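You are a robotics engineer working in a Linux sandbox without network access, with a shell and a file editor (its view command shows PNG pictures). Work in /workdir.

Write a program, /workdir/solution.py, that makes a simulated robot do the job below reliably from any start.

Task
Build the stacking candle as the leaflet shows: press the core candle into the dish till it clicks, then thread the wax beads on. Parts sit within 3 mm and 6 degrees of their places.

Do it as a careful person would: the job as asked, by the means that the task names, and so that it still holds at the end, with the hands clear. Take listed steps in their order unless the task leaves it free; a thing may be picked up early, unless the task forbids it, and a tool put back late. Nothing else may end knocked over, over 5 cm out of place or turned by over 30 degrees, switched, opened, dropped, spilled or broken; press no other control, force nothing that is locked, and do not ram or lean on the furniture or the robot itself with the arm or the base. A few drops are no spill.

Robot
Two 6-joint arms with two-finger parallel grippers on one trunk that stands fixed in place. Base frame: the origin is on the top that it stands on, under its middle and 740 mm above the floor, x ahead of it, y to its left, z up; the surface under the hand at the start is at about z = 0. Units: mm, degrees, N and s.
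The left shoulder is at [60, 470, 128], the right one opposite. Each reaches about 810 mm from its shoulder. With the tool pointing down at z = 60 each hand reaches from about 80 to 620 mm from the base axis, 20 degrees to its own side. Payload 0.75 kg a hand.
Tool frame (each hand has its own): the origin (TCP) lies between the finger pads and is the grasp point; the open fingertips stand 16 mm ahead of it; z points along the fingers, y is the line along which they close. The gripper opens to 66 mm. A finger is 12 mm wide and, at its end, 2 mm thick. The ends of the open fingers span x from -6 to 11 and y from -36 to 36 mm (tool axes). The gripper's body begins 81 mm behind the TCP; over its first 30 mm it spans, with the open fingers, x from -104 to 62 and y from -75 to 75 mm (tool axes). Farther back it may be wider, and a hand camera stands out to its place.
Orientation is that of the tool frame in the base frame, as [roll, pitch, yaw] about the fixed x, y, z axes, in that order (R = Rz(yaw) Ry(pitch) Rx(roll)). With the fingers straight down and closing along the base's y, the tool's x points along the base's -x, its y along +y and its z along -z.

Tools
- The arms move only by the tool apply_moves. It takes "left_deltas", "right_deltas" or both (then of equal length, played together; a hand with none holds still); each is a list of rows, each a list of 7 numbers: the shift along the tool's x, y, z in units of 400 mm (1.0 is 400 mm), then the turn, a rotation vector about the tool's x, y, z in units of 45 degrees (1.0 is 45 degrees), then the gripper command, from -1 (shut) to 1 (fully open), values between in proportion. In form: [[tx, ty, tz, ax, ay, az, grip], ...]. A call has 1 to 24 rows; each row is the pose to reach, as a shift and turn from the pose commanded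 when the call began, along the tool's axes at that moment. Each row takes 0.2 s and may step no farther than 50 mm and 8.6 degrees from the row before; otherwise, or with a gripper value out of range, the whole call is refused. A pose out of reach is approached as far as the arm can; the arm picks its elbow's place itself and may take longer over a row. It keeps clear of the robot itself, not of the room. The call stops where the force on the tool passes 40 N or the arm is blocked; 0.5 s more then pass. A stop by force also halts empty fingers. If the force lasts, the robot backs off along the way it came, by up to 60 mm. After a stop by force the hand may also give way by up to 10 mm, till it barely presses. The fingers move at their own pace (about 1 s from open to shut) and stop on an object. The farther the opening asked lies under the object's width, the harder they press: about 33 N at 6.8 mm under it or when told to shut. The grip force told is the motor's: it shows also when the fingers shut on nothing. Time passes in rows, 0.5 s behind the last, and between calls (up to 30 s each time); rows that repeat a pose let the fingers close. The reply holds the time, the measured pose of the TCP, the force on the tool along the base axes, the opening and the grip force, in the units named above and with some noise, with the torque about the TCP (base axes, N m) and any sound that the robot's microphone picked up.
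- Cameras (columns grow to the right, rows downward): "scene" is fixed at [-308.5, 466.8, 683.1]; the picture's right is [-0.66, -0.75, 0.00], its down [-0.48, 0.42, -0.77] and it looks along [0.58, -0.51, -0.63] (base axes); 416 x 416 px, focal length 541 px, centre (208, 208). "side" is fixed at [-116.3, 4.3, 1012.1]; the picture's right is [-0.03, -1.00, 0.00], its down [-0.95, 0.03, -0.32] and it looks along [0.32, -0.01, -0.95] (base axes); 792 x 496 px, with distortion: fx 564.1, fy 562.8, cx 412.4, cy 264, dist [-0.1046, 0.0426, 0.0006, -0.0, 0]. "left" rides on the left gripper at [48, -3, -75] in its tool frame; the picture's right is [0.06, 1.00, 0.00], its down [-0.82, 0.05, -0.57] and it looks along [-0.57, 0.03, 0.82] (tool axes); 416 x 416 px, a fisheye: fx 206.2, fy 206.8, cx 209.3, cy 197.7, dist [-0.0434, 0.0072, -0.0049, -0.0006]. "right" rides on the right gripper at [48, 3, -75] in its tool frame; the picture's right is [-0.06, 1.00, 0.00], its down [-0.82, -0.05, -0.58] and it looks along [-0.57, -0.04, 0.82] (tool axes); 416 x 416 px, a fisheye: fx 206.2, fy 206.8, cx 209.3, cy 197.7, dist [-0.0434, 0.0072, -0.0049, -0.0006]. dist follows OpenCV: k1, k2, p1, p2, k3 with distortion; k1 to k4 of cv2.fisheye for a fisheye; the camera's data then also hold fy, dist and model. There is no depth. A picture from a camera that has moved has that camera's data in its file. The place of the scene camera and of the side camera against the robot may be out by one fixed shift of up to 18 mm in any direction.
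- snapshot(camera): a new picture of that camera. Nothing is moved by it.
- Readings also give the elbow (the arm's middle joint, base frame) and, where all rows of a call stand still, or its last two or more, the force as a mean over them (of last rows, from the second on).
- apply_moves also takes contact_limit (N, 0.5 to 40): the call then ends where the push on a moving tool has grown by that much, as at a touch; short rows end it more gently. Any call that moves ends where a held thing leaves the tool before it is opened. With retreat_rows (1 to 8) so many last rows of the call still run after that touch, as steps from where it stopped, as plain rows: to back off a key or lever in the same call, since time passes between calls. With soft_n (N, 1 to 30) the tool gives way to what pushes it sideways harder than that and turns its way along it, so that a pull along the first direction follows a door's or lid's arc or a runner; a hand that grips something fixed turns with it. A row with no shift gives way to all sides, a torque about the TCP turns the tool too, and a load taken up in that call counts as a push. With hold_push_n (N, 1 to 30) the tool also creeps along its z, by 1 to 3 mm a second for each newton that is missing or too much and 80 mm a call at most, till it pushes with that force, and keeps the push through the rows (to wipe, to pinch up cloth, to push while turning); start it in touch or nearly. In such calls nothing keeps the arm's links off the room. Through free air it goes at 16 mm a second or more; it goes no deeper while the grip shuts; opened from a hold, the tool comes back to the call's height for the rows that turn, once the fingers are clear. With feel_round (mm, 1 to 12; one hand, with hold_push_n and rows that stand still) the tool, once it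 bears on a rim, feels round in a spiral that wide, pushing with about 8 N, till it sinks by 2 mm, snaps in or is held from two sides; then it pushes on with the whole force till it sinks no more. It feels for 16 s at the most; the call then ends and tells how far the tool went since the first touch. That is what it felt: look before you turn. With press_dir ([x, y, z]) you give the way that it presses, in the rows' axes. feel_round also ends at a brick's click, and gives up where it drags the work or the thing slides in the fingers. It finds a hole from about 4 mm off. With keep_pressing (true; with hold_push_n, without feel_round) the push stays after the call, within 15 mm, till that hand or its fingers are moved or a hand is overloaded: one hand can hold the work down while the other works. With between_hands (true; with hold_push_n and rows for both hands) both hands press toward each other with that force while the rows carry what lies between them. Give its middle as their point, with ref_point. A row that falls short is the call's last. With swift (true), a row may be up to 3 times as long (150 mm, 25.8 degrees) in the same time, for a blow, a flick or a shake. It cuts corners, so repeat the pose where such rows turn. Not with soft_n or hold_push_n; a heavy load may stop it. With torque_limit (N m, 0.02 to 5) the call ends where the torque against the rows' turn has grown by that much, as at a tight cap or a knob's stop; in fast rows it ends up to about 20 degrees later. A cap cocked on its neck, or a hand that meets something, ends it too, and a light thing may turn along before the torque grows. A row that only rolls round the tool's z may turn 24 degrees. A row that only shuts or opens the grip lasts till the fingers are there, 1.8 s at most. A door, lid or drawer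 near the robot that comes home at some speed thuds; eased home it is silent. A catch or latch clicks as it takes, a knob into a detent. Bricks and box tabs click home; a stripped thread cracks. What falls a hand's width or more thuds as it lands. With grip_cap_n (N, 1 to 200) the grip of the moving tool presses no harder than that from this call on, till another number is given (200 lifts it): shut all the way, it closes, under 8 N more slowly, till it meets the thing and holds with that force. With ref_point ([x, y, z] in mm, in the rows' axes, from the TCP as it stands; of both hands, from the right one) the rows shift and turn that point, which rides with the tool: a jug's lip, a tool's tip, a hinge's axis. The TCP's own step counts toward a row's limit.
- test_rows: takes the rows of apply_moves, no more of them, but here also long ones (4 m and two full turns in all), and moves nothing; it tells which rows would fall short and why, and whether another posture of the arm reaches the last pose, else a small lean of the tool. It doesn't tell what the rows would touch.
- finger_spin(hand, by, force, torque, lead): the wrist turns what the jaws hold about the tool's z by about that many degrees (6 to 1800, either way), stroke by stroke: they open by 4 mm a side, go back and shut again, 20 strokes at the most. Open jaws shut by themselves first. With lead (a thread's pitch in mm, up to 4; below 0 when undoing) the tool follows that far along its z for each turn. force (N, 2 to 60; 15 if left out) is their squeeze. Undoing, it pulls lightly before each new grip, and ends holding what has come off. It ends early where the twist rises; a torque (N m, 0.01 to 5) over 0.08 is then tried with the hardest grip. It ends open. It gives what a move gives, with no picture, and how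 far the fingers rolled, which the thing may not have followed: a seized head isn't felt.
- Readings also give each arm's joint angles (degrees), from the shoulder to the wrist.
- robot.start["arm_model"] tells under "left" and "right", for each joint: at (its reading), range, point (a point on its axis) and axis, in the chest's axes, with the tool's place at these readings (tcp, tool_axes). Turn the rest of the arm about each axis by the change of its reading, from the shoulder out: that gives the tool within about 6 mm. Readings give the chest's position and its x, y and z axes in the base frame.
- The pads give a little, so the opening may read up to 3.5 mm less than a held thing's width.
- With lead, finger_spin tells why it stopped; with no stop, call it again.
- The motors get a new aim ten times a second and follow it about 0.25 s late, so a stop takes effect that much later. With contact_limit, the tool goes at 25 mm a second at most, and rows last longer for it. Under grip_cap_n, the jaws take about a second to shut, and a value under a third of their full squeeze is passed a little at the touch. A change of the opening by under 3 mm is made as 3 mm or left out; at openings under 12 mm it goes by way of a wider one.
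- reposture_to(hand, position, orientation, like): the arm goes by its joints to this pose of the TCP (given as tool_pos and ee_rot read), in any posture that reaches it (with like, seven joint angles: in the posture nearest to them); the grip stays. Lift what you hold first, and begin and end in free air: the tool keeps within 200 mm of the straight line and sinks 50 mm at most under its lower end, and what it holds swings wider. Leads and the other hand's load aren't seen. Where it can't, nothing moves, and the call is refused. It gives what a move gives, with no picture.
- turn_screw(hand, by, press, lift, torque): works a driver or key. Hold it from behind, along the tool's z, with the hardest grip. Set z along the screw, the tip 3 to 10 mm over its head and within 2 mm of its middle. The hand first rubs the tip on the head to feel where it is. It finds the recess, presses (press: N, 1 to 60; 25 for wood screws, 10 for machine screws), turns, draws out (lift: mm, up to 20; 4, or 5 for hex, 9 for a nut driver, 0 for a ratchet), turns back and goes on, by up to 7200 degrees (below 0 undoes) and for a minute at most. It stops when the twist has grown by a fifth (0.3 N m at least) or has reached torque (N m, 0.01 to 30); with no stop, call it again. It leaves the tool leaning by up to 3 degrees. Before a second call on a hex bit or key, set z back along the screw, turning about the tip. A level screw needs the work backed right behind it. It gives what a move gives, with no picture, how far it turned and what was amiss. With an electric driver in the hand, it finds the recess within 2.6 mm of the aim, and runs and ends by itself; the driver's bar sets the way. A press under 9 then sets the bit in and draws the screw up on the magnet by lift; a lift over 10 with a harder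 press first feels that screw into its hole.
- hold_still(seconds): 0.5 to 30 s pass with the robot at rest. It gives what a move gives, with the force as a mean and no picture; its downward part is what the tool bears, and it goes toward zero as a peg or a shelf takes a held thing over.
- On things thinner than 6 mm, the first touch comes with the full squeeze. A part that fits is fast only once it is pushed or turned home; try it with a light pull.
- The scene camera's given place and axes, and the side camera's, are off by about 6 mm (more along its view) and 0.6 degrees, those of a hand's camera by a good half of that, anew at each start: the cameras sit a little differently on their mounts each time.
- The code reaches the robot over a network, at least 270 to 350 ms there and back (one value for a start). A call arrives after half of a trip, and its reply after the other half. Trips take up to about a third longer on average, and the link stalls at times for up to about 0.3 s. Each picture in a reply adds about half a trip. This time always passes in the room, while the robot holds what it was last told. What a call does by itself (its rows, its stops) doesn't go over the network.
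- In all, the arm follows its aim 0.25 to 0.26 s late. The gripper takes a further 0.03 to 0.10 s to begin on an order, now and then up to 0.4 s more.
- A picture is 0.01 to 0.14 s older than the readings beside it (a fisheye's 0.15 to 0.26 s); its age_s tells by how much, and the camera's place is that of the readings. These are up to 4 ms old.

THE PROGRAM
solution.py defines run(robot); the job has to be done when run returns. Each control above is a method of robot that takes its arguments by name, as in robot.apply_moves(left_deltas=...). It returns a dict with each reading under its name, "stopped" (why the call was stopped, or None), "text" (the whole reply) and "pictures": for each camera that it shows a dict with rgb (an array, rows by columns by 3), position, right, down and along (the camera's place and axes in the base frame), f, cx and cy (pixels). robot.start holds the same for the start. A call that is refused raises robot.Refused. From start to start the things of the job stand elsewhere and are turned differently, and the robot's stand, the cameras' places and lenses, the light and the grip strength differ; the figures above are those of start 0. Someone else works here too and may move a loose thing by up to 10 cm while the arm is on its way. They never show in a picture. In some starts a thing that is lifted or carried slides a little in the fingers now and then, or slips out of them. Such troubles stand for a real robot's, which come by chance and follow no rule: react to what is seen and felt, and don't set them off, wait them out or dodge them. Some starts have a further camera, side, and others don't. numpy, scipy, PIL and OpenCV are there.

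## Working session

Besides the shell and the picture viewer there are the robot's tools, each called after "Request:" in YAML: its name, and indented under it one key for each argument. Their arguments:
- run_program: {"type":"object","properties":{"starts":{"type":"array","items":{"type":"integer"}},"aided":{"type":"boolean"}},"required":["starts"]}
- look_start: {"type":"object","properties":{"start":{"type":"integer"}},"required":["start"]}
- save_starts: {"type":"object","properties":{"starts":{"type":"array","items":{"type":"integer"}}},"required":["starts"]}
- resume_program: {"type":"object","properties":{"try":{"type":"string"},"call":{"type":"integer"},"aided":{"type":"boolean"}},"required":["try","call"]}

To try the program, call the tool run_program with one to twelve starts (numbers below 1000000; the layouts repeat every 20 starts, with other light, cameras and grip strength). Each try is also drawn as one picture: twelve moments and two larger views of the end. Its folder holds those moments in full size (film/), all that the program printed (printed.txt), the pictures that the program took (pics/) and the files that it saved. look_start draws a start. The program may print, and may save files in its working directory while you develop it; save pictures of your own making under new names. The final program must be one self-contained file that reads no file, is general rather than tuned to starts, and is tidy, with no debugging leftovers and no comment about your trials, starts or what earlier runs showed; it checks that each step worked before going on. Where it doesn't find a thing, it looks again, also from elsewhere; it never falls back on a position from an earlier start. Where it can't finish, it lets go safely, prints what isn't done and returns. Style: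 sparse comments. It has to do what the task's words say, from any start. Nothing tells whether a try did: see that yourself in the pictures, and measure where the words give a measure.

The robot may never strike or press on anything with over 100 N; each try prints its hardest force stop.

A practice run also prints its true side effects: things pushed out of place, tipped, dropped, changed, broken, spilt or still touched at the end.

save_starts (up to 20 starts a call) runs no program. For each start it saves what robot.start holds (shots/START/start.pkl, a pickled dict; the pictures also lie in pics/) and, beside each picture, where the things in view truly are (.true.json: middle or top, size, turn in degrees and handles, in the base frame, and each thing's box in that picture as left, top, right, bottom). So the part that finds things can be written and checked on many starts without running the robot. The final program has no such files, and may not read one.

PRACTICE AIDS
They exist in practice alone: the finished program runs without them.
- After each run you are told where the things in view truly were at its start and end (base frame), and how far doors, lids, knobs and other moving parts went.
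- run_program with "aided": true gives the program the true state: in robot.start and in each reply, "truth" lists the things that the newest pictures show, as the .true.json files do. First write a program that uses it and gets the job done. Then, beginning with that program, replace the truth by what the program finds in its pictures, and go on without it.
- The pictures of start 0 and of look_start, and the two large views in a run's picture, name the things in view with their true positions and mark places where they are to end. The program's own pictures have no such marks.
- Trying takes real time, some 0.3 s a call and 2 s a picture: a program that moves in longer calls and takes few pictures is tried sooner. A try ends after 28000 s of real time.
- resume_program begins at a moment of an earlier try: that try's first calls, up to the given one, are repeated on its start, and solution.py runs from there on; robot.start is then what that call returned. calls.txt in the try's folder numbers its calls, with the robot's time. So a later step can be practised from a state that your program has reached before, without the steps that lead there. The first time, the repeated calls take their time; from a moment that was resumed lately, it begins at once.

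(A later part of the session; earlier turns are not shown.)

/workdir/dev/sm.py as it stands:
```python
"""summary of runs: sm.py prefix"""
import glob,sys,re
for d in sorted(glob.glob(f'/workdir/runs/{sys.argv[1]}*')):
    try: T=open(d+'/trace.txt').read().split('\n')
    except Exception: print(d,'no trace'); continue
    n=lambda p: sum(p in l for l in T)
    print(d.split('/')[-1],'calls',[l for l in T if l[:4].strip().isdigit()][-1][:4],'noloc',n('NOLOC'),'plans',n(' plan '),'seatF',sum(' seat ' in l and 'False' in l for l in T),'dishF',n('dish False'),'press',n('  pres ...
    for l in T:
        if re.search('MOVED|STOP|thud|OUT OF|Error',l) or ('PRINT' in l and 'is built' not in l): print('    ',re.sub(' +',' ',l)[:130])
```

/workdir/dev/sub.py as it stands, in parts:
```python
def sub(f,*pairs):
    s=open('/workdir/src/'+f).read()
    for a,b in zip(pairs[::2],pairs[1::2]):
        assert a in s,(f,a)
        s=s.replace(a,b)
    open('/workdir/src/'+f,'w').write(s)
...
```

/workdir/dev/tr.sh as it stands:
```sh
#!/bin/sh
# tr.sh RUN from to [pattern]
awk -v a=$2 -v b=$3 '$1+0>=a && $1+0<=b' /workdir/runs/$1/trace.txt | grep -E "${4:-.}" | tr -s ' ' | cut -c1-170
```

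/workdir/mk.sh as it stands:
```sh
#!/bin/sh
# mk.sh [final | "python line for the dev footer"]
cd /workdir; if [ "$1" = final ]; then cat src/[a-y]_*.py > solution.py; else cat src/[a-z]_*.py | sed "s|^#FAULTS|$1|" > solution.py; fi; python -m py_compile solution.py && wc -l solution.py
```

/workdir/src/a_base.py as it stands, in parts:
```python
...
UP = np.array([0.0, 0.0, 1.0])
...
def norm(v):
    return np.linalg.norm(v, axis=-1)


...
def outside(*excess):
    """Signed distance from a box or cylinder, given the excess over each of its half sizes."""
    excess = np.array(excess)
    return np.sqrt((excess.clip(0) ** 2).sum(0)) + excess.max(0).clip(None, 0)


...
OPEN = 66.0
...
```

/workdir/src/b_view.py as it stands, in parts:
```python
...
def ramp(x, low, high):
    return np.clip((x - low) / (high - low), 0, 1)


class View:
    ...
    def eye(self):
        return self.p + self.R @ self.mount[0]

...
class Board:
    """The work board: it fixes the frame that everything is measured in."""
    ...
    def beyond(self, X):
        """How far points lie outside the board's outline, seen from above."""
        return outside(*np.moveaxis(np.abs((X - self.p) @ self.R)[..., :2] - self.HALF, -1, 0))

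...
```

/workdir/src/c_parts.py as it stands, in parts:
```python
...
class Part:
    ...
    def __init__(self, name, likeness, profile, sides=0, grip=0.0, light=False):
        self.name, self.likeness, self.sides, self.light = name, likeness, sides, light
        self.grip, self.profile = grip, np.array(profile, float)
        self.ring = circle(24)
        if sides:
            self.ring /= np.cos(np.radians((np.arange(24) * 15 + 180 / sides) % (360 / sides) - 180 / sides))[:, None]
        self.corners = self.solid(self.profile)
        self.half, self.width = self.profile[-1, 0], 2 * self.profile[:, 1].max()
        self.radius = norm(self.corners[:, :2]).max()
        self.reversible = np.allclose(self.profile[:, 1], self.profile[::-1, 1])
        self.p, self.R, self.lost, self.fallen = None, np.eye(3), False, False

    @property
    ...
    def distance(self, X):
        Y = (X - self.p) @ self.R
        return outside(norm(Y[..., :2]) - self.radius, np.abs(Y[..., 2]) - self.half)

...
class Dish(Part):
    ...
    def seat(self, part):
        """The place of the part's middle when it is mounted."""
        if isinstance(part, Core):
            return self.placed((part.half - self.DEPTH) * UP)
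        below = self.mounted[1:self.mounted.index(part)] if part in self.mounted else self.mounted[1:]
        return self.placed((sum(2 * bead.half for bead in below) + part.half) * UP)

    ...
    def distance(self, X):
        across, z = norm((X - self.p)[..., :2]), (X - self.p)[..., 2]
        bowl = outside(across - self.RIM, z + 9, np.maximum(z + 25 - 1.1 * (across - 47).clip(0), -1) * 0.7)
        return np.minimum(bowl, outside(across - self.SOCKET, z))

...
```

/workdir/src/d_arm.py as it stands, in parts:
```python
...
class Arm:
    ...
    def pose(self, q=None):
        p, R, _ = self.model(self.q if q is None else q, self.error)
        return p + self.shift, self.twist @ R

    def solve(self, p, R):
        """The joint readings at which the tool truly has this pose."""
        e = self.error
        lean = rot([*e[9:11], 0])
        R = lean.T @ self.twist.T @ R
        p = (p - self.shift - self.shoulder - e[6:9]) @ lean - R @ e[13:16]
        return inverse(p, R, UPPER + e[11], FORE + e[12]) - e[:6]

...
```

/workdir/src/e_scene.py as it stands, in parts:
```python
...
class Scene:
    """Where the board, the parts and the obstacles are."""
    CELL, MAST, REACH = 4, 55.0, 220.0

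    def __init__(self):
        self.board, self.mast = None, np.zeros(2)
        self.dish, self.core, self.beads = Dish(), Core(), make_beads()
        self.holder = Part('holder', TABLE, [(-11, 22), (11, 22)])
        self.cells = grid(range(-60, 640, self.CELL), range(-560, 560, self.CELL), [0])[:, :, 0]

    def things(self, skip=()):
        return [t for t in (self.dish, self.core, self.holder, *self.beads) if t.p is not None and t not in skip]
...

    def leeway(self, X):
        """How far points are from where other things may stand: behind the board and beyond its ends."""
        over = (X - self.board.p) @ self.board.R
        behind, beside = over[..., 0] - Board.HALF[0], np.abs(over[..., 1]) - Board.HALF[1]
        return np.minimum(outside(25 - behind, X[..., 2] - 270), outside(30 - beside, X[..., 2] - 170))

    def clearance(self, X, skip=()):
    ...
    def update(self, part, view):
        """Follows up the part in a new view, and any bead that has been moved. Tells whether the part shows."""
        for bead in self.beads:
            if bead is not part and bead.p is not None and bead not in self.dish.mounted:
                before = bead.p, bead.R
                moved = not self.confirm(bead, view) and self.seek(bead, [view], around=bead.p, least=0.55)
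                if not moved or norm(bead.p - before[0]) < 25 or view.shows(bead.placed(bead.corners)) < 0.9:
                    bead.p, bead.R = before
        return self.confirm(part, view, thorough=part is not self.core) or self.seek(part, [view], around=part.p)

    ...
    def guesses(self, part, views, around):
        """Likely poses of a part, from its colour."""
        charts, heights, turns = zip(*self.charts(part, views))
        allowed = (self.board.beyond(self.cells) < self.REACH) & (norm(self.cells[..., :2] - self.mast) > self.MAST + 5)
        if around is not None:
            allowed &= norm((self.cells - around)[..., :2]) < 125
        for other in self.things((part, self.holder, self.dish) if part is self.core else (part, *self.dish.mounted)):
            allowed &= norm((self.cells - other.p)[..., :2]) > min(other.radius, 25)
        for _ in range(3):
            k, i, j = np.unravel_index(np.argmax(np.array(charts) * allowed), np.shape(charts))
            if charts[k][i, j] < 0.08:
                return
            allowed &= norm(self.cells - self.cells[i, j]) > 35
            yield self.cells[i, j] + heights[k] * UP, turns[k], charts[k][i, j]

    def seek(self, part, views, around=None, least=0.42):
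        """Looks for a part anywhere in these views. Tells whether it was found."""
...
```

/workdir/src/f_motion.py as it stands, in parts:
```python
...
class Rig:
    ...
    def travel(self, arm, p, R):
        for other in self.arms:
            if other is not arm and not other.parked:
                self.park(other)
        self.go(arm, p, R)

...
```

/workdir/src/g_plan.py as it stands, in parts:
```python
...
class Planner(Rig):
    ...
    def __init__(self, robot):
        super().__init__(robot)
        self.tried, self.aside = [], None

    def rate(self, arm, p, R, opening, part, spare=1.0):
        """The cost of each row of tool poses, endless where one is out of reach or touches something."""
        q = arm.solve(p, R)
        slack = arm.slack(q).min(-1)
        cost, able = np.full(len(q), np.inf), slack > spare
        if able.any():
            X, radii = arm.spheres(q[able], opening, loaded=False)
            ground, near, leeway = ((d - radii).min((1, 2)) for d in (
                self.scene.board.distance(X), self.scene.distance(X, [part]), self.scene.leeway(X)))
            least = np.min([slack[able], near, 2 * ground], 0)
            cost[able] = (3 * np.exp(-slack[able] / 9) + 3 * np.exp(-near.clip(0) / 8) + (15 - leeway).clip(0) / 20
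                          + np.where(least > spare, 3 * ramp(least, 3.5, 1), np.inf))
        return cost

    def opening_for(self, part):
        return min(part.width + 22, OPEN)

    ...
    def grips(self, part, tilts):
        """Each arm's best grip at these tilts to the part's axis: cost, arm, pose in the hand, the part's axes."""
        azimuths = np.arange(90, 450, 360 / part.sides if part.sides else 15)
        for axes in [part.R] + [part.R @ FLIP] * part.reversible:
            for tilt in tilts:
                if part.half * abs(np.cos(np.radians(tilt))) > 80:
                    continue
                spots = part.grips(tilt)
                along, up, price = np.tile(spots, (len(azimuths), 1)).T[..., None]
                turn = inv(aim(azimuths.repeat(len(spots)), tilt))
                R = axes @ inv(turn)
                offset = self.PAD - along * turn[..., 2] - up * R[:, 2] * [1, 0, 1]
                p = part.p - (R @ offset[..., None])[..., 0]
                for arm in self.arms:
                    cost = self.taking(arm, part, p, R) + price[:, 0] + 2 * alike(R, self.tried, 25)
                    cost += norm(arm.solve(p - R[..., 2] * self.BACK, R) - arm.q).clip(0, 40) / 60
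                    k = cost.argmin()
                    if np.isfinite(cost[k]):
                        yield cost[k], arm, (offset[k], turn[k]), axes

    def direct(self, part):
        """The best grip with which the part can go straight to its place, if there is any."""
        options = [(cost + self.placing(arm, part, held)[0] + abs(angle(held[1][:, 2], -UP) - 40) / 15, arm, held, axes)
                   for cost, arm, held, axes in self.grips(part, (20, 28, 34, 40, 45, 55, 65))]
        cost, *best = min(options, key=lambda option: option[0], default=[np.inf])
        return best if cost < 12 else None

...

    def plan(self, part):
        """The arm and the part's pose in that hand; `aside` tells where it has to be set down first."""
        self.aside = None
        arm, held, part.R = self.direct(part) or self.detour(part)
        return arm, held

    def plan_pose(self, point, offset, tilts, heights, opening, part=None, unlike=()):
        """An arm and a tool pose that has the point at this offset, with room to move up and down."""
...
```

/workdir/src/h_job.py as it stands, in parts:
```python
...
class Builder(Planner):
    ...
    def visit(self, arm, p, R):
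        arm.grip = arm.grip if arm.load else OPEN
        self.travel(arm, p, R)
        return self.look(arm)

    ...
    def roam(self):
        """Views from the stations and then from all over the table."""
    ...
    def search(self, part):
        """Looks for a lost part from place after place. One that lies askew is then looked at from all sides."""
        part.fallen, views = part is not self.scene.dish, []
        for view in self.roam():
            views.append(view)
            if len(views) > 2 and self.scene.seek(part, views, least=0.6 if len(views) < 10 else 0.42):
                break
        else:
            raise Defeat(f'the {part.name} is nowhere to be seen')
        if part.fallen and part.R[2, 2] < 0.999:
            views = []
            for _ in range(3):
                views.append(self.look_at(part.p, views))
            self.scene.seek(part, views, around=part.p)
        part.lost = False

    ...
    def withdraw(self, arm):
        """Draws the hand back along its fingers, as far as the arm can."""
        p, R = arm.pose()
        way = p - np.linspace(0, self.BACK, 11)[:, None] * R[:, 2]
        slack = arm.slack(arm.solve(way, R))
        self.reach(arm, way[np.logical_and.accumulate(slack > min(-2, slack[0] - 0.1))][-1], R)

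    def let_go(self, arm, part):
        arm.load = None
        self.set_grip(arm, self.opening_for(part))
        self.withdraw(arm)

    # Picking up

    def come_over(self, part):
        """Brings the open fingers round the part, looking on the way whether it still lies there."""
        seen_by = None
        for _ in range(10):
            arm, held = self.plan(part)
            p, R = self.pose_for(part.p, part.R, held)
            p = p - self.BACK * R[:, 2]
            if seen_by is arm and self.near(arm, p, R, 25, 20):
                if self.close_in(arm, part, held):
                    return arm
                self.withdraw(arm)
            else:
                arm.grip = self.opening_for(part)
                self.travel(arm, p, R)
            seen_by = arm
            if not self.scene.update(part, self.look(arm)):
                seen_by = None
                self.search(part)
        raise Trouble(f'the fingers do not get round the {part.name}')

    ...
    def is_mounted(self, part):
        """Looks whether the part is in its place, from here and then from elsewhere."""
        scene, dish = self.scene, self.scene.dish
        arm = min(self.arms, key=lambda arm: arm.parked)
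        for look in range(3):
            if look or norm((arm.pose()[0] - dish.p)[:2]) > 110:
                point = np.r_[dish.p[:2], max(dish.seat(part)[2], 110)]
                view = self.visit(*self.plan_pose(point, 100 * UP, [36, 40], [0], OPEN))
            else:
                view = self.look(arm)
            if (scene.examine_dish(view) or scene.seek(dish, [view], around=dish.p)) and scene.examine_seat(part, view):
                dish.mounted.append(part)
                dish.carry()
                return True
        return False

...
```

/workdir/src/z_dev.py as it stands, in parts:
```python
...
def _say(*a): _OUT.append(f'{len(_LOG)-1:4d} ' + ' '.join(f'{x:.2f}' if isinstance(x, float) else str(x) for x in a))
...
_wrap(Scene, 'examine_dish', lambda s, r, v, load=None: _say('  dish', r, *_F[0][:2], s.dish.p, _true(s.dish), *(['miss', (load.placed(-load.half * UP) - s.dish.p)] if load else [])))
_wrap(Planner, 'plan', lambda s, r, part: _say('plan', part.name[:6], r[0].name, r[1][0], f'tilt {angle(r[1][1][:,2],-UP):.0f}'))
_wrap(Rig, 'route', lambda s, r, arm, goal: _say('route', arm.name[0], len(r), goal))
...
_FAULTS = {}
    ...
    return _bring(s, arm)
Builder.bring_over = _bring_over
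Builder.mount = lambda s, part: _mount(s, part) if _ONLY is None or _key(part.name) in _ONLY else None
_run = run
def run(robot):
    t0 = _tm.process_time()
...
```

View /workdir/runs/021_start125/film.png

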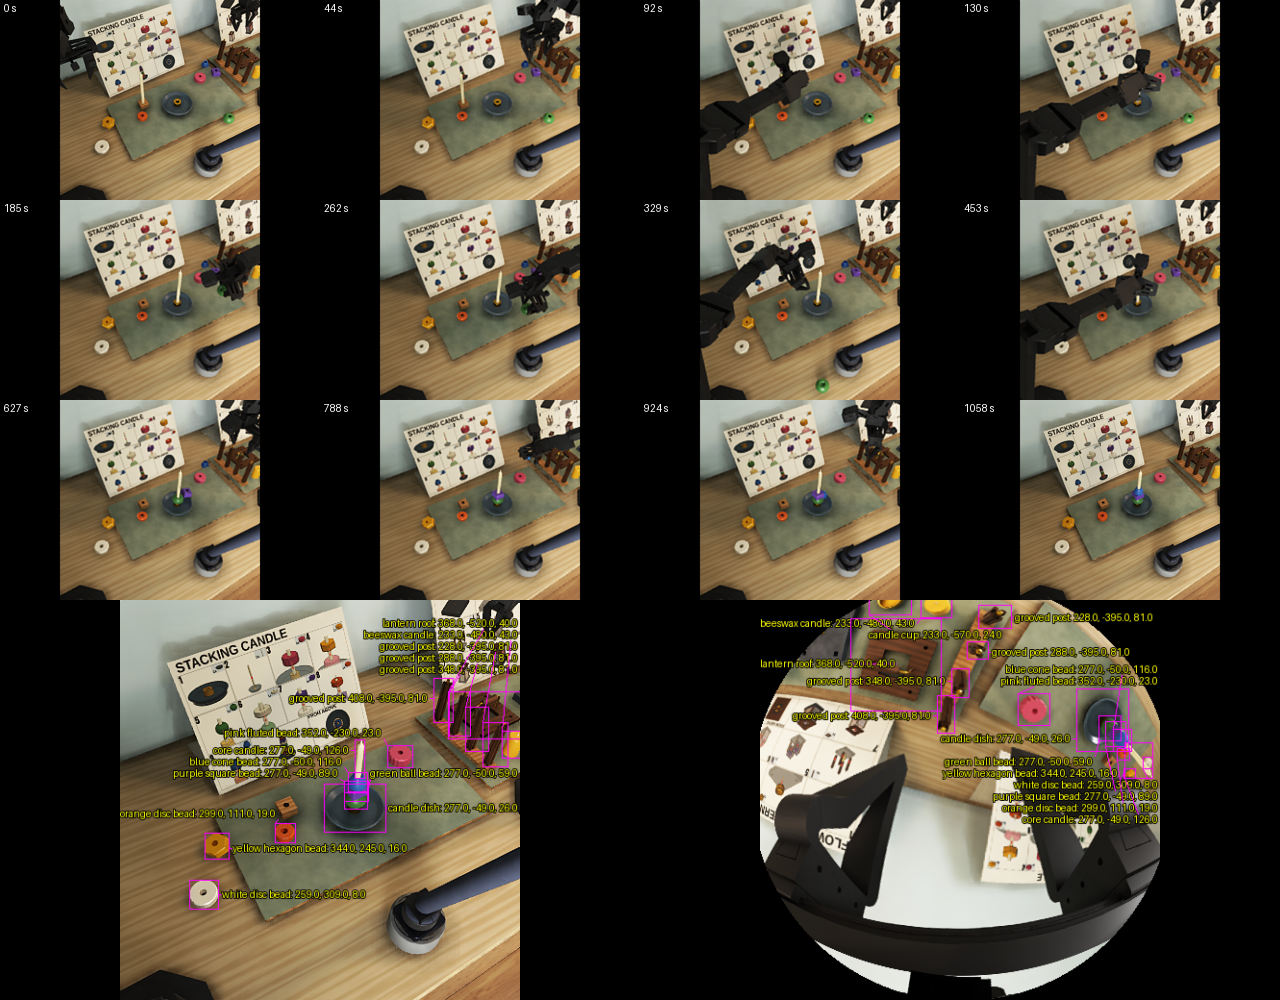

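```bash
cd /workdir/dev; python - <<'E'
from sub import *
sub('e_scene.py','''    CELL, MAST, REACH = 4, 55.0, 220.0
''','''    CELL, MAST = 4, 55.0
''','''    def leeway(self, X):
        """How far points are from where other things may stand: behind the board and beyond its ends."""
        over = (X - self.board.p) @ self.board.R
        behind, beside = over[..., 0] - Board.HALF[0], np.abs(over[..., 1]) - Board.HALF[1]
        return np.minimum(outside(25 - behind, X[..., 2] - 270), outside(30 - beside, X[..., 2] - 170))
''','''    def overhang(self, X):
        over = (X - self.board.p) @ self.board.R
        return over[..., 0] - Board.HALF[0], np.abs(over[..., 1]) - Board.HALF[1]

    def leeway(self, X):
        """How far points are from where other things may stand: behind the board and beyond its ends."""
        behind, beside = self.overhang(X)
        return np.minimum(outside(25 - behind, X[..., 2] - 270), outside(30 - beside, X[..., 2] - 170))

    def bounds(self, X):
        """How far points are from where the leaning leaflet or a wall must be reckoned with."""
        behind, beside = self.overhang(X)
        return np.minimum(70 + 0.35 * X[..., 2] - behind, outside(240 - beside, X[..., 2] - 270))
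''','''        allowed = (self.board.beyond(self.cells) < self.REACH) & (norm(self.cells[..., :2] - self.mast) > self.MAST + 5)
''','''        allowed = (self.bounds(self.cells) > 5) & (norm(self.cells[..., :2] - self.mast) > self.MAST + 5)
''')
sub('g_plan.py','''            ground, near, leeway = ((d - radii).min((1, 2)) for d in (
                self.scene.board.distance(X), self.scene.distance(X, [part]), self.scene.leeway(X)))
            least = np.min([slack[able], near, 2 * ground], 0)
''','''            ground, near, leeway, bounds = ((d - radii).min((1, 2)) for d in (
                scene.board.distance(X), scene.distance(X, [part]), scene.leeway(X), scene.bounds(X)))
            least = np.min([slack[able], near, 2 * ground, bounds], 0)
''','''        q = arm.solve(p, R)
        slack = arm.slack(q).min(-1)
''','''        scene, q = self.scene, arm.solve(p, R)
        slack = arm.slack(q).min(-1)
''','''                    cost += norm(arm.solve(p - R[..., 2] * self.BACK, R) - arm.q).clip(0, 40) / 60
''','''                    cost -= self.loyalty * ramp(norm(arm.solve(p - R[..., 2] * self.BACK, R) - arm.q), 40, 0)
''','''        self.tried, self.aside = [], None
''','''        self.tried, self.aside, self.loyalty = [], None, 0
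''','''    def plan(self, part):
        """The arm and the part's pose in that hand; `aside` tells where it has to be set down first."""
        self.aside = None
''','''    def plan(self, part, loyalty=0.7):
        """The arm and the part's pose in that hand; `aside` tells where it has to be set down first.

        Loyalty is the bonus for a grip that the hand is already in line with.
        """
        self.aside, self.loyalty = None, loyalty
''','return best if cost < 12 else None','return best if cost < 11.5 else None')
sub('h_job.py','''        seen_by = None
        for _ in range(10):
            arm, held = self.plan(part)
''','''        seen_by, looks = None, 0
        for _ in range(10):
            arm, held = self.plan(part, 0.7 + looks ** 2)
''','''                self.withdraw(arm)
            else:
                arm.grip = self.opening_for(part)
                self.travel(arm, p, R)
            seen_by = arm
            if not self.scene.update(part, self.look(arm)):
                seen_by = None
                self.search(part)
''','''                self.withdraw(arm)
                looks = 0
            else:
                arm.grip = self.opening_for(part)
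                self.travel(arm, p, R)
                looks += 1
            seen_by = arm
            if not self.scene.update(part, self.look(arm)):
                seen_by, looks = None, 0
                self.search(part)
''','''        part.fallen, views = part is not self.scene.dish, []
        for view in self.roam():
            views.append(view)
            if len(views) > 2 and self.scene.seek(part, views, least=0.6 if len(views) < 10 else 0.42):
''','''        part.fallen, views = part is not self.scene.dish, []
        part.searches += 1
        for view in self.roam():
            views.append(view)
            enough = len(views) >= min(3 * part.searches, 12)
            if enough and self.scene.seek(part, views, least=0.6 if len(views) < 10 else 0.42):
''','''        arm = min(self.arms, key=lambda arm: arm.parked)
        for look in range(3):
            if look or norm((arm.pose()[0] - dish.p)[:2]) > 110:
                point = np.r_[dish.p[:2], max(dish.seat(part)[2], 110)]
                view = self.visit(*self.plan_pose(point, 100 * UP, [36, 40], [0], OPEN))
            else:
                view = self.look(arm)
''','''        arm, earlier = min(self.arms, key=lambda arm: arm.parked), []
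        for _ in range(3):
            if earlier or norm((arm.pose()[0] - dish.p)[:2]) > 110:
                point = np.r_[dish.p[:2], max(dish.seat(part)[2], 110)]
                view = self.visit(*self.plan_pose(point, 100 * UP, [36, 40], [0], OPEN, unlike=earlier))
            else:
                view = self.look(arm)
            earlier.append(view.R)
''')
sub('c_parts.py','''        self.p, self.R, self.lost, self.fallen = None, np.eye(3), False, False
''','''        self.p, self.R = None, np.eye(3)
        self.lost, self.fallen, self.searches = False, False, 0
''')
sub('z_dev.py',"lambda s, r, part: _say('plan'","lambda s, r, part, *a: _say('plan'")
E
timeout 500 python t21.py; cd ..; dev/tr.sh 021_start125 220 452 'seek|plan|DETOUR|PRINT|DROP|grip 0' | cut -c1-130; dev/tr.sh 021_start123 110 330 'seek|plan|DETOUR|PRINT|DROP|grip 0' | cut -c1-130
```

```text
 0 co:l40,0.1 pi:r45,0.3 ye:r40,0.4 gr:r40,0.4 wh:l40,0.9 pu:l45,1.1 or:l40,1.1 bl:r40,1.0 1.6
 1 co:l40,0.1 pi:r40,0.3 ye:l40,0.4 gr:r40,0.3 wh:l34,1.1 pu:r34,1.2 or:r45,1.3 bl:l40,1.0 1.6
 2 co:l40,0.2 pi:r65,0.2 ye:l40,0.6 gr:r40,0.3 wh:l40,1.2 pu:r40,1.2 or:l40,1.3 bl:r40,0.9 1.4
 3 co:l40,0.1 pi:r45,0.3 ye:r40,0.3 gr:l40,0.3 wh:l40,0.9 pu:r40,1.2 or:l40,1.1 bl:l40,0.9 1.6
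 4 co:l40,0.1 pi:r40,0.3 ye:r40,0.3 gr:r40,0.3 wh:l40,0.8 pu:r40,1.2 or:l40,1.1 bl:r40,0.9 1.7
 5 co:l40,0.1 pi:r40,0.3 ye:l45,0.4 gr:r40,0.3 wh:l40,1.0 pu:r45,1.2 P14 or:l40,1.2 bl:r40,0.9 P8 1.6
 6 co:l40,0.1 pi:r40,0.4 ye:l40,0.3 gr:r40,0.4 wh:l40,0.8 pu:r55,1.2 P15 or:l40,1.1 bl:r40,1.0 1.5
 7 co:l40,0.1 pi:r55,0.2 ye:l40,0.3 gr:r40,0.3 wh:l40,0.8 pu:r40,1.3 or:l40,1.1 bl:l28,1.0 1.8
 8 co:l40,0.1 pi:r45,0.3 ye:l40,0.3 gr:r40,0.4 wh:l40,0.8 pu:r40,1.3 P23 or:l40,1.1 bl:r40,1.0 1.4
 9 co:l40,0.1 pi:r40,0.3 ye:l40,0.4 gr:r40,0.3 wh:l40,0.9 pu:r40,1.2 or:l28,1.3 bl:r40,1.0 P8 1.6
10 co:l40,0.1 pi:r40,0.4 ye:l40,0.3 gr:r40,0.4 wh:r40,1.0 pu:r34,1.5 or:l28,0.8 bl:r40,1.0 1.6
11 co:l40,0.1 pi:r40,0.4 ye:l40,0.3 gr:l40,0.3 wh:l40,0.8 pu:r40,1.2 or:l40,1.1 bl:r40,1.0 1.6
12 co:l40,0.1 pi:r40,0.3 ye:l40,0.3 gr:r40,0.3 wh:l40,0.9 pu:r40,1.2 or:l40,1.1 bl:r55,0.9 1.7
13 co:l40,0.1 pi:r40,0.3 ye:l40,0.4 gr:r40,0.3 wh:l40,1.0 pu:r34,1.2 or:l40,1.2 bl:r40,0.9 1.7
14 co:l40,0.1 pi:r34,0.6 ye:l40,0.3 gr:r40,0.3 wh:l40,1.0 pu:r40,1.2 P12 or:l40,1.1 bl:l40,0.9 1.8
15 co:l40,0.1 pi:r40,0.3 ye:l40,0.3 gr:r40,0.3 wh:l40,0.8 pu:r40,1.0 or:l40,1.1 bl:r34,1.0 1.7
16 co:l40,0.2 pi:r40,0.3 ye:r40,0.3 gr:l40,0.4 wh:l40,1.1 pu:r40,1.2 or:l40,1.2 bl:r40,0.9 1.7
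17 co:l40,0.2 pi:r40,0.3 ye:l40,0.5 gr:r40,0.3 wh:l40,1.1 pu:l40,1.4 or:l40,1.2 bl:r40,0.9 1.4
18 co:l40,0.2 pi:r40,0.2 ye:r40,0.3 gr:r40,0.3 wh:l40,1.0 pu:r40,1.2 P15 or:l40,1.2 bl:r40,0.9 1.5
19 co:l40,0.2 pi:r40,0.3 ye:l40,0.7 gr:r40,0.3 wh:l55,1.0 pu:l40,1.6 or:r65,1.2 bl:r40,1.0 1.5
 220 DROP purple [ 298.5 -176.3 240. ]
 222 PRINT Mishap: the purple square bead left the fingers.
 240 seek purple True [0.97, 0.32] [ 304. -183.3 24. ] err [-0.6 -0.7 0. ] tilt 0/0 true [ 312. -182. 24.]
 240 plan purple right [3.5 0. 9.5] tilt 40
 243 plan purple right [3.5 0. 9.5] tilt 40
 249 grip 0 35.00
 254 DROP purple [ 283.6 -107.9 220. ]
 256 PRINT Mishap: the purple square bead left the fingers.
 274 seek purple True [0.97, 0.3] [ 286.4 -109.8 46.4] err [-1.4 -0.2 0.4] tilt 14/12 true [ 295. -109. 46.]
 283 seek purple True [0.92] [ 286.4 -109.8 46.1] err [-1.4 -0.3 0.1] tilt 11/12 true [ 295. -109. 46.]
 283 plan purple right [3.5 0. 9.5] tilt 40
 286 seek pink f True [0.93] [ 343. -231.9 23. ] err [-1.4 -1.1 -0. ] tilt 0/0 true [ 352. -230. 23.]
 286 plan purple right [3.5 0. 9.5] tilt 40
 290 seek pink f True [0.81] [ 343. -232.2 23. ] err [-1.3 -1.5 0. ] tilt 0/0 true [ 352. -230. 23.]
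 290 seek white True [0.72, 0.34] [255.4 230.6 18.5] err [ 2.5 -77.9 10.5] tilt 34/0 true [259. 309. 8.]
 290 plan purple right [3.5 0. 9.5] tilt 40
 294 seek white True [0.58, 0.31] [256.8 244.3 17.6] err [ 3.9 -64.3 9.6] tilt 34/0 true [259. 309. 8.]
 294 plan purple right [3.5 0. 9.5] tilt 34
 297 seek pink f True [0.78] [ 343.1 -232.5 23. ] err [-1.3 -1.8 0. ] tilt 0/0 true [ 352. -230. 23.]
 297 plan purple right [3.5 0. 9.5] tilt 34
 306 grip 0 35.00
 326 plan blue c right [1.1 0. 6.6] tilt 40
 329 plan blue c right [1.1 0. 6.6] tilt 40
 335 grip 0 36.90
 340 DROP blue c [ 330.2 -164.3 240. ]
 342 PRINT Mishap: the blue cone bead left the fingers.
 362 seek blue c True [0.95] [ 330.1 -164.4 25. ] err [-1.5 -0.7 -0. ] tilt 0/0 true [ 339. -163. 25.]
 362 plan blue c right [1.4 0. 6.4] tilt 34
 364 plan blue c right [1.4 0. 6.4] tilt 34
 370 grip 0 36.90
 375 DROP blue c [295.1 -98.5 220. ]
 377 PRINT Mishap: the blue cone bead left the fingers.
 393 seek blue c True [0.87] [291.4 -91. 41.9] err [-0.4 -0.4 -1.1] tilt 22/23 true [299. -90. 43.]
 404 seek blue c True [0.78] [291.6 -91.3 42.4] err [-0.3 -0.7 -0.6] tilt 22/23 true [299. -90. 43.]
 404 plan blue c right [ 2.8 0. 11.9] tilt 55
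 407 plan blue c right [1.3 0. 9.9] tilt 55
 415 grip 0 36.60
 452 PRINT Not in place: pink fluted bead, yellow hexagon bead, white disc bead, orange disc bead.
 111 grip 0 34.90
 116 DROP purple [214.6 -93. 240. ]
 118 PRINT Mishap: the purple square bead left the fingers.
 133 seek purple True [0.94, 0.27] [219.3 -76.5 23.9] err [-0.2 -0.7 -0.1] tilt 0/0 true [233. -73. 24.]
 133 plan purple right [3.5 0. 9.5] tilt 40
 135 plan purple right [3.5 0. 9.5] tilt 40
 141 grip 0 34.90
 145 DROP purple [242.4 -27.6 220. ]
 147 PRINT Mishap: the purple square bead left the fingers.
 161 seek purple True [0.82, 0.31] [246.9 -62.6 29.2] err [ 0.2 -0.3 0.2] tilt 90/90 true [260. -59. 29.]
 170 seek purple True [0.95] [246.7 -62.5 29.3] err [-0.1 -0.2 0.3] tilt 91/90 true [260. -59. 29.]
 170 plan purple right [3.5 0. 9.5] tilt 65
 176 plan purple right [3.5 0. 9.5] tilt 65
 181 grip 0 34.90
 204 plan blue c left [1.1 0. 6.6] tilt 40
 209 plan blue c left [1.1 0. 6.6] tilt 40
 214 grip 0 36.80
 219 DROP blue c [385.9 78.9 240. ]
 221 PRINT Mishap: the blue cone bead left the fingers.
 238 seek blue c True [0.9] [385.6 76.7 25. ] err [-0.7 -0.6 0. ] tilt 0/0 true [397. 83. 25.]
 238 plan blue c right [1.1 0. 6.6] tilt 40
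 242 plan blue c right [1.1 0. 6.6] tilt 40
 248 grip 0 36.50
 253 DROP blue c [317.3 47.3 220. ]
 255 PRINT Mishap: the blue cone bead left the fingers.
 270 seek blue c False [0.57, 0.51] [266.6 26. 116.2] err [-41.8 -18.4 74.2] tilt 0/20 true [320. 48. 42.]
 272 seek blue c True [0.63] [309.4 41.4 42.3] err [ 0.7 -2.3 0.3] tilt 21/20 true [320. 48. 42.]
 287 seek blue c True [0.71] [307.8 42.7 41.9] err [-0.8 -1. -0.1] tilt 20/20 true [320. 48. 42.]
 287 plan blue c left [-0.6 0. 6.6] tilt 55
 290 plan blue c left [-0.6 0. 6.6] tilt 55
 301 grip 0 37.10
 328 PRINT Not in place: pink fluted bead, yellow hexagon bead, white disc bead, orange disc bead.
```

```bash
cd /workdir/dev; python - <<'E'
from sub import *
sub('e_scene.py','''            if bead is not part and bead.p is not None and bead not in self.dish.mounted:
''','''            if bead is not part and bead not in self.dish.mounted and norm(bead.p - view.eye) < 350:
''')
sub('z_dev.py','''Builder.bring_over = _bring_over
''','''Builder.bring_over = _bring_over
_press = Builder.press
Builder.press = lambda s, arm, most: None if _FAULTS.pop('nopress', 0) else _press(s, arm, most)
''')
E
cd ..; ./mk.sh "_FAULTS = {'nopress': 1, 'core': [('shift', 2)], 'pink': [(50, 200)], 'green': [(55, 200)], 'white': [('shift', 5), (45, 240)]}; _ONLY = ['core','pink','green','white']"
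```

```text
1717 solution.py
```

Request:
run_program:
  starts: [120,126,129]
  aided: true

```text
start 120: the program ran to its end; ended at 910 s after 401 calls; force stops 0; side effects: none; picture: runs/022_start120/film.png
truly, at the start (base frame, mm): candle dish middle [296.0, 50.0, 26.0], turned -97.0 degrees; pink fluted bead middle [371.0, -245.0, 20.0], turned -133.0 degrees; yellow hexagon bead middle [252.0, -121.0, 21.0], turned -3.0 degrees; green ball bead middle [170.0, 33.0, 29.0], turned 17.0 degrees; white disc bead middle [162.0, 257.0, 14.0], turned -56.0 degrees; purple square bead middle [207.0, -237.0, 13.0], turned -10.0 degrees; orange disc bead middle [280.0, 248.0, 19.0], turned -170.0 degrees; blue cone bead middle [409.0, -60.0, 25.0], turned -139.0 degrees; core candle middle [381.0, 171.0, 113.0], turned -97.0 degrees; stacking candle work board middle [296.0, 50.0, 17.0], turned -97.0 degrees; stacking candle leaflet middle [582.0, -20.0, 133.0], turned -90.0 degrees; grooved post middle [288.0, -395.0, 81.0], turned -90.0 degrees; grooved post middle [228.0, -395.0, 81.0], turned -90.0 degrees; grooved post middle [348.0, -395.0, 81.0], turned -90.0 degrees; grooved post middle [408.0, -395.0, 81.0], turned -90.0 degrees
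truly, at the end (base frame, mm): candle dish middle [296.0, 50.0, 26.0], turned -97.0 degrees; pink fluted bead middle [296.0, 51.0, 53.0], turned -52.0 degrees; yellow hexagon bead middle [252.0, -121.0, 21.0], turned -3.0 degrees; green ball bead middle [296.0, 51.0, 83.0], turned -94.0 degrees; white disc bead middle [296.0, 51.0, 108.0], turned 14.0 degrees; purple square bead middle [207.0, -237.0, 13.0], turned -10.0 degrees; orange disc bead middle [280.0, 248.0, 19.0], turned -170.0 degrees; blue cone bead middle [409.0, -61.0, 25.0], turned -139.0 degrees; core candle middle [296.0, 50.0, 126.0], turned -146.0 degrees; grooved post middle [348.0, -395.0, 81.0], turned -90.0 degrees; grooved post middle [288.0, -395.0, 81.0], turned -90.0 degrees; grooved post middle [408.0, -395.0, 81.0], turned -90.0 degrees; grooved post middle [228.0, -395.0, 81.0], turned -90.0 degrees; beeswax candle middle [233.0, -480.0, 43.0], turned -90.0 degrees; lantern roof middle [368.0, -520.0, 40.0], turned -90.0 degrees; candle cup middle [233.0, -570.0, 24.0], turned -90.0 degrees
113 Mishap: the pink fluted bead left the fingers.
202 Mishap: the green ball bead left the fingers.
401 Not in place: yellow hexagon bead, purple square bead, orange disc bead, blue cone bead.
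401 calls 402 cpu 54

start 126: the program ran to its end; ended at 674 s after 304 calls; force stops 0; side effects: none; picture: runs/022_start126/film.png
truly, at the start (base frame, mm): candle dish middle [273.0, 43.0, 26.0], turned -82.0 degrees; pink fluted bead middle [322.0, -155.0, 23.0], turned 103.0 degrees; yellow hexagon bead middle [256.0, 272.0, 21.0], turned -12.0 degrees; green ball bead middle [139.0, -170.0, 18.0], turned -97.0 degrees; white disc bead middle [338.0, 363.0, 8.0], turned 55.0 degrees; purple square bead middle [278.0, -249.0, 20.0], turned 28.0 degrees; orange disc bead middle [179.0, 292.0, 19.0], turned 77.0 degrees; blue cone bead middle [403.0, -40.0, 25.0], turned 84.0 degrees; core candle middle [325.0, 181.0, 113.0], turned -82.0 degrees; grooved post middle [408.0, -345.0, 81.0], turned -90.0 degrees; grooved post middle [348.0, -345.0, 81.0], turned -90.0 degrees; lantern roof middle [368.0, -470.0, 40.0], turned -90.0 degrees; grooved post middle [288.0, -345.0, 81.0], turned -90.0 degrees; beeswax candle middle [233.0, -430.0, 43.0], turned -90.0 degrees; grooved post middle [228.0, -345.0, 81.0], turned -90.0 degrees; candle cup middle [233.0, -520.0, 24.0], turned -90.0 degrees
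truly, at the end (base frame, mm): candle dish middle [273.0, 42.0, 26.0], turned -82.0 degrees; pink fluted bead middle [272.0, 42.0, 53.0], turned -143.0 degrees; yellow hexagon bead middle [256.0, 272.0, 21.0], turned -12.0 degrees; green ball bead middle [273.0, 42.0, 83.0], turned 68.0 degrees; white disc bead middle [273.0, 42.0, 108.0], turned -145.0 degrees; purple square bead middle [278.0, -249.0, 20.0], turned 27.0 degrees; orange disc bead middle [179.0, 292.0, 19.0], turned 77.0 degrees; blue cone bead middle [403.0, -40.0, 25.0], turned 84.0 degrees; core candle middle [273.0, 42.0, 126.0], turned -125.0 degrees; grooved post middle [348.0, -345.0, 81.0], turned -90.0 degrees; grooved post middle [288.0, -345.0, 81.0], turned -90.0 degrees; grooved post middle [408.0, -345.0, 81.0], turned -90.0 degrees; grooved post middle [228.0, -345.0, 81.0], turned -90.0 degrees; beeswax candle middle [233.0, -430.0, 43.0], turned -90.0 degrees; lantern roof middle [368.0, -470.0, 40.0], turned -90.0 degrees; candle cup middle [233.0, -520.0, 24.0], turned -90.0 degrees
103 Mishap: the pink fluted bead left the fingers.
182 Mishap: the green ball bead left the fingers.
304 Not in place: yellow hexagon bead, purple square bead, orange disc bead, blue cone bead.
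304 calls 305 cpu 34

start 129: the program ran to its end; ended at 764 s after 348 calls; force stops 0; side effects: none; picture: runs/022_start129/film.png
truly, at the start (base frame, mm): candle dish middle [261.0, -33.0, 26.0], turned -88.0 degrees; pink fluted bead middle [347.0, -227.0, 23.0], turned 133.0 degrees; yellow hexagon bead middle [105.0, 153.0, 18.0], turned -79.0 degrees; green ball bead middle [227.0, -208.0, 29.0], turned 127.0 degrees; white disc bead middle [239.0, 182.0, 19.0], turned 25.0 degrees; purple square bead middle [105.0, -211.0, 19.0], turned -59.0 degrees; orange disc bead middle [283.0, 71.0, 19.0], turned 97.0 degrees; blue cone bead middle [418.0, -318.0, 20.0], turned 54.0 degrees; core candle middle [327.0, 99.0, 113.0], turned -88.0 degrees; stacking candle work board middle [261.0, -33.0, 17.0], turned -88.0 degrees; stacking candle leaflet middle [565.0, 52.0, 133.0], turned -86.0 degrees; grooved post middle [288.0, -395.0, 81.0], turned -90.0 degrees; grooved post middle [228.0, -395.0, 81.0], turned -90.0 degrees; grooved post middle [348.0, -395.0, 81.0], turned -90.0 degrees; grooved post middle [408.0, -395.0, 81.0], turned -90.0 degrees
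truly, at the end (base frame, mm): candle dish middle [261.0, -33.0, 26.0], turned -88.0 degrees; pink fluted bead middle [261.0, -34.0, 53.0], turned -148.0 degrees; yellow hexagon bead middle [105.0, 153.0, 18.0], turned -80.0 degrees; green ball bead middle [261.0, -34.0, 83.0], turned 172.0 degrees; white disc bead middle [260.0, -33.0, 108.0], turned -115.0 degrees; purple square bead middle [105.0, -211.0, 19.0], turned -60.0 degrees; orange disc bead middle [283.0, 71.0, 19.0], turned 97.0 degrees; blue cone bead middle [419.0, -317.0, 19.0], turned 55.0 degrees; core candle middle [261.0, -33.0, 126.0], turned -129.0 degrees; grooved post middle [348.0, -395.0, 81.0], turned -90.0 degrees; grooved post middle [288.0, -395.0, 81.0], turned -90.0 degrees; grooved post middle [408.0, -395.0, 81.0], turned -90.0 degrees; grooved post middle [228.0, -395.0, 81.0], turned -90.0 degrees; beeswax candle middle [233.0, -480.0, 43.0], turned -90.0 degrees; lantern roof middle [368.0, -520.0, 40.0], turned -90.0 degrees; candle cup middle [233.0, -570.0, 24.0], turned -90.0 degrees
110 Mishap: the pink fluted bead left the fingers.
194 Mishap: the green ball bead left the fingers.
348 Not in place: yellow hexagon bead, purple square bead, orange disc bead, blue cone bead.
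348 calls 349 cpu 43
```

```bash
cd /workdir; python dev/sm.py 022 | cut -c1-120; dev/tr.sh 022_start120 36 100 'seek|plan|DETOUR|PRINT|DROP|grip|press|HEARD|seat|dish' | cut -c1-130;  dev/tr.sh 022_start120 113 402 'seek|plan|DETOUR|PRINT|DROP|grip 0|seat' | cut -c1-130
```

```text
022_start120 calls  401 noloc 2 plans 20 seatF 6 dishF 6 press 12 minheld 0.66 minseat 0.63
      112 HEARD thud
      113 PRINT Mishap: the pink fluted bead left the fingers.
      201 HEARD thud
      202 PRINT Mishap: the green ball bead left the fingers.
      290 MOVED green [292.0, 0.0, 53.0] [284.0, 2.0, 50.0] 130
      291 MOVED green [284.0, 2.0, 50.0] [281.0, 4.0, 47.0] 135
      401 PRINT Not in place: yellow hexagon bead, purple square bead, orange disc bead, blue cone bead.
022_start126 calls  304 noloc 3 plans 12 seatF 6 dishF 9 press 10 minheld 0.67 minseat 0.6
      102 HEARD thud
      103 PRINT Mishap: the pink fluted bead left the fingers.
      181 HEARD thud
      182 PRINT Mishap: the green ball bead left the fingers.
      304 PRINT Not in place: yellow hexagon bead, purple square bead, orange disc bead, blue cone bead.
022_start129 calls  348 noloc 8 plans 16 seatF 6 dishF 2 press 12 minheld 0.66 minseat 0.5
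      109 HEARD thud
      110 PRINT Mishap: the pink fluted bead left the fingers.
      193 HEARD thud
      194 PRINT Mishap: the green ball bead left the fingers.
      348 PRINT Not in place: yellow hexagon bead, purple square bead, orange disc bead, blue cone bead.
 37 grip 0 10.40
 43 dish False 0.02 0.99 [296.3 128. 41. ] err [-0.5 78.9 0. ] tilt 0/0 true [296. 51. 26.] miss [ 2.8 -1.6 28. ]
 50 seek dish True [0.83, 0.83] [296.5 48. 40.9] err [-0. -1.1 -0.1] tilt 0/0 true [296. 51. 26.]
 53 dish True 0.82 36.75 [296.3 47.9 41.1] err [-0.3 -1.2 0.1] tilt 0/0 true [296. 51. 26.] miss [-0.4 0.7 24.5]
 57 dish True 0.79 36.37 [296.1 48.2 41.1] err [-0.4 -0.9 0.1] tilt 0/0 true [296. 51. 26.] miss [ 0. 2.4 10.3]
 60 dish True 0.79 37.06 [296.1 48.1 41.1] err [-0.4 -1. 0.1] tilt 0/0 true [296. 51. 26.] miss [-1. 0. 5.8]
 65 grip 34.00 34.40
 67 dish True 0.75 50.47 [296.6 48.2 41. ] err [0.1 0.1 0. ] tilt 0/0 true [296. 50. 26.]
 67 seat core c True 0.76 89.61 [296. 50. 127.]
 70 dish True 0.84 96.55 [296.1 48.2 41. ] err [-0.5 0.1 -0. ] tilt 1/0 true [296. 50. 26.]
 73 dish True 0.82 100.35 [296. 47.6 41. ] err [-0.6 -0.5 0. ] tilt 1/0 true [296. 50. 26.]
 76 dish True 0.83 109.77 [295.9 48. 41. ] err [-0.6 -0.1 0. ] tilt 1/0 true [296. 50. 26.]
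 78 dish True 0.84 110.69 [296. 48.1 41. ] err [-0.6 0. 0. ] tilt 0/0 true [296. 50. 26.]
 79 grip 0 0.60
 80 press [299.1 44.2 238. ] F [ 5.6 -9.4 6. ] 0.80 8.8
 81 press [299.1 44.2 237.2] F [ 5.8 -10.2 7.3] 0.80 9.0
 82 press [299. 44.3 237.2] F [ 3.2 -5.7 4. ] 0.80 8.9
 83 press [298.9 44.5 237.2] F [ 2.7 -4.9 4.6] 0.80 8.9
 84 press [299.3 45.4 237.2] F [ 2.7 -4.5 8.2] 0.80 8.9
 85 press [298.9 46.1 237.3] F [ 5.1 -8.4 13.5] 0.60 9.0
 86 press [297.9 45.7 237.3] F [ 0.9 -0.9 8.1] 0.60 8.9
 87 press [297.7 45.6 237.3] F [-1.3 0.7 7.9] 0.60 8.9
 88 press [298. 45.7 237.3] F [-2. 4. 8.3] 0.60 8.9
 89 press [297.7 45.4 237.2] F [-1.4 1.3 11.3] 0.60 8.9
 90 HEARD snap
 90 press [297.4 45.9 236.6] F [-2.8 5.3 14.8] 0.80 8.6
 91 press [297.3 46.2 237.5] F [-2.4 3.2 0.3] 0.80 8.4
 92 grip 24 23.80
 94 dish True 0.82 92.12 [295.9 47.8 41. ] err [-0.6 -0.3 0. ] tilt 0/0 true [296. 50. 26.]
 94 plan pink f right [3.5 0. 9.5] tilt 40
 99 plan pink f right [3.5 0. 9.5] tilt 40
 113 PRINT Mishap: the pink fluted bead left the fingers.
 116 seat pink f False 0.00 0.05 [300. 6. 42.]
 120 seat pink f False 0.03 2.54 [300. 6. 42.]
 123 seat pink f False 0.02 1.61 [300. 6. 42.]
 131 seek pink f True [0.81, 0.35, 0.81] [299. 4.9 45.3] err [-1.4 0.8 3.3] tilt 26/17 true [300. 6. 42.]
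 142 seek pink f True [0.81] [300. 3.5 42.4] err [-0.4 -0.6 0.4] tilt 17/17 true [300. 6. 42.]
 142 plan pink f right [ 4.3 0. 10.5] tilt 55
 145 plan pink f right [3.5 0. 9.5] tilt 55
 153 grip 0 54.80
 183 seat pink f True 0.68 52.15 [297. 50. 53.]
 183 plan green left [3.5 0. 9.5] tilt 40
 189 seek yellow True [0.99, 0.79] [ 250.5 -122.7 21. ] err [-1.5 0. 0. ] tilt 0/0 true [ 252. -121. 21.]
 189 plan green left [3.5 0. 9.5] tilt 40
 195 grip 0 45.60
 200 DROP green [240.6 40.2 200. ]
 202 PRINT Mishap: the green ball bead left the fingers.
 205 seat green False 0.00 0.03 [292. 0. 53.]
 208 seat green False 0.10 6.66 [292. 0. 53.]
 213 seat green False 0.00 0.01 [292. 0. 53.]
 220 seek green True [0.68, 0.96] [291.2 -5.3 56.7] err [-1.2 -3.4 3.7] tilt 59/120 true [292. 0. 53.]
 230 seek green True [0.65] [291.7 -2. 52.2] err [-0.7 -0.2 -0.8] tilt 59/120 true [292. 0. 53.]
 230 plan green right [3.5 0. 9.5] tilt 65
 235 plan green right [3.5 0. 9.5] tilt 65
 250 plan green right [3.5 0. 9.5] tilt 65
 259 seek yellow True [0.92] [ 250.5 -122.4 21. ] err [-1.5 0.4 0. ] tilt 0/0 true [ 252. -121. 21.]
 259 plan green right [3.5 0. 9.5] tilt 65
 268 plan green right [3.5 0. 9.5] tilt 65
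 277 plan green right [ 0.5 0. 11.7] tilt 65
 281 plan green right [ 4. 0. 11.6] tilt 65
 285 plan green right [ 4.1 0. 13.7] tilt 65
 294 plan green left [3.5 0. 9.5] tilt 45
 300 seek yellow True [0.99] [ 250.9 -123.6 21. ] err [-1.2 -0.8 0. ] tilt 0/0 true [ 252. -121. 21.]
 300 plan green left [3.5 0. 9.5] tilt 45
 306 grip 0 45.40
 331 seat green True 0.63 44.36 [296. 51. 83.]
 331 plan white left [3.5 0. 9.5] tilt 40
 335 plan white left [3.5 0. 9.5] tilt 40
 347 grip 0 52.40
 370 seek dish False [0.57, 0.18, 0.0] [239.6 -7.9 41. ] err [-56.8 -56.2 -0. ] tilt 0/0 true [296. 50. 26.]
 372 seek dish False [0.54, 0.12, 0.12] [239.6 -7.9 41. ] err [-56.8 -56.2 -0. ] tilt 0/0 true [296. 50. 26.]
 375 seek dish False [0.54, 0.12, 0.12] [239.6 -7.9 41. ] err [-56.8 -56.2 -0. ] tilt 0/0 true [296. 50. 26.]
 377 seek dish False [0.54, 0.18, 0.15] [239.6 -7.9 41. ] err [-56.8 -56.2 -0. ] tilt 0/0 true [296. 50. 26.]
 380 seek dish True [0.54, 0.23, 0.19] [295.8 48.4 41. ] err [-0.7 0.3 -0. ] tilt 0/0 true [296. 50. 26.]
 399 seat white True 0.83 64.52 [296. 51. 108.]
 401 PRINT Not in place: yellow hexagon bead, purple square bead, orange disc bead, blue cone bead.
```

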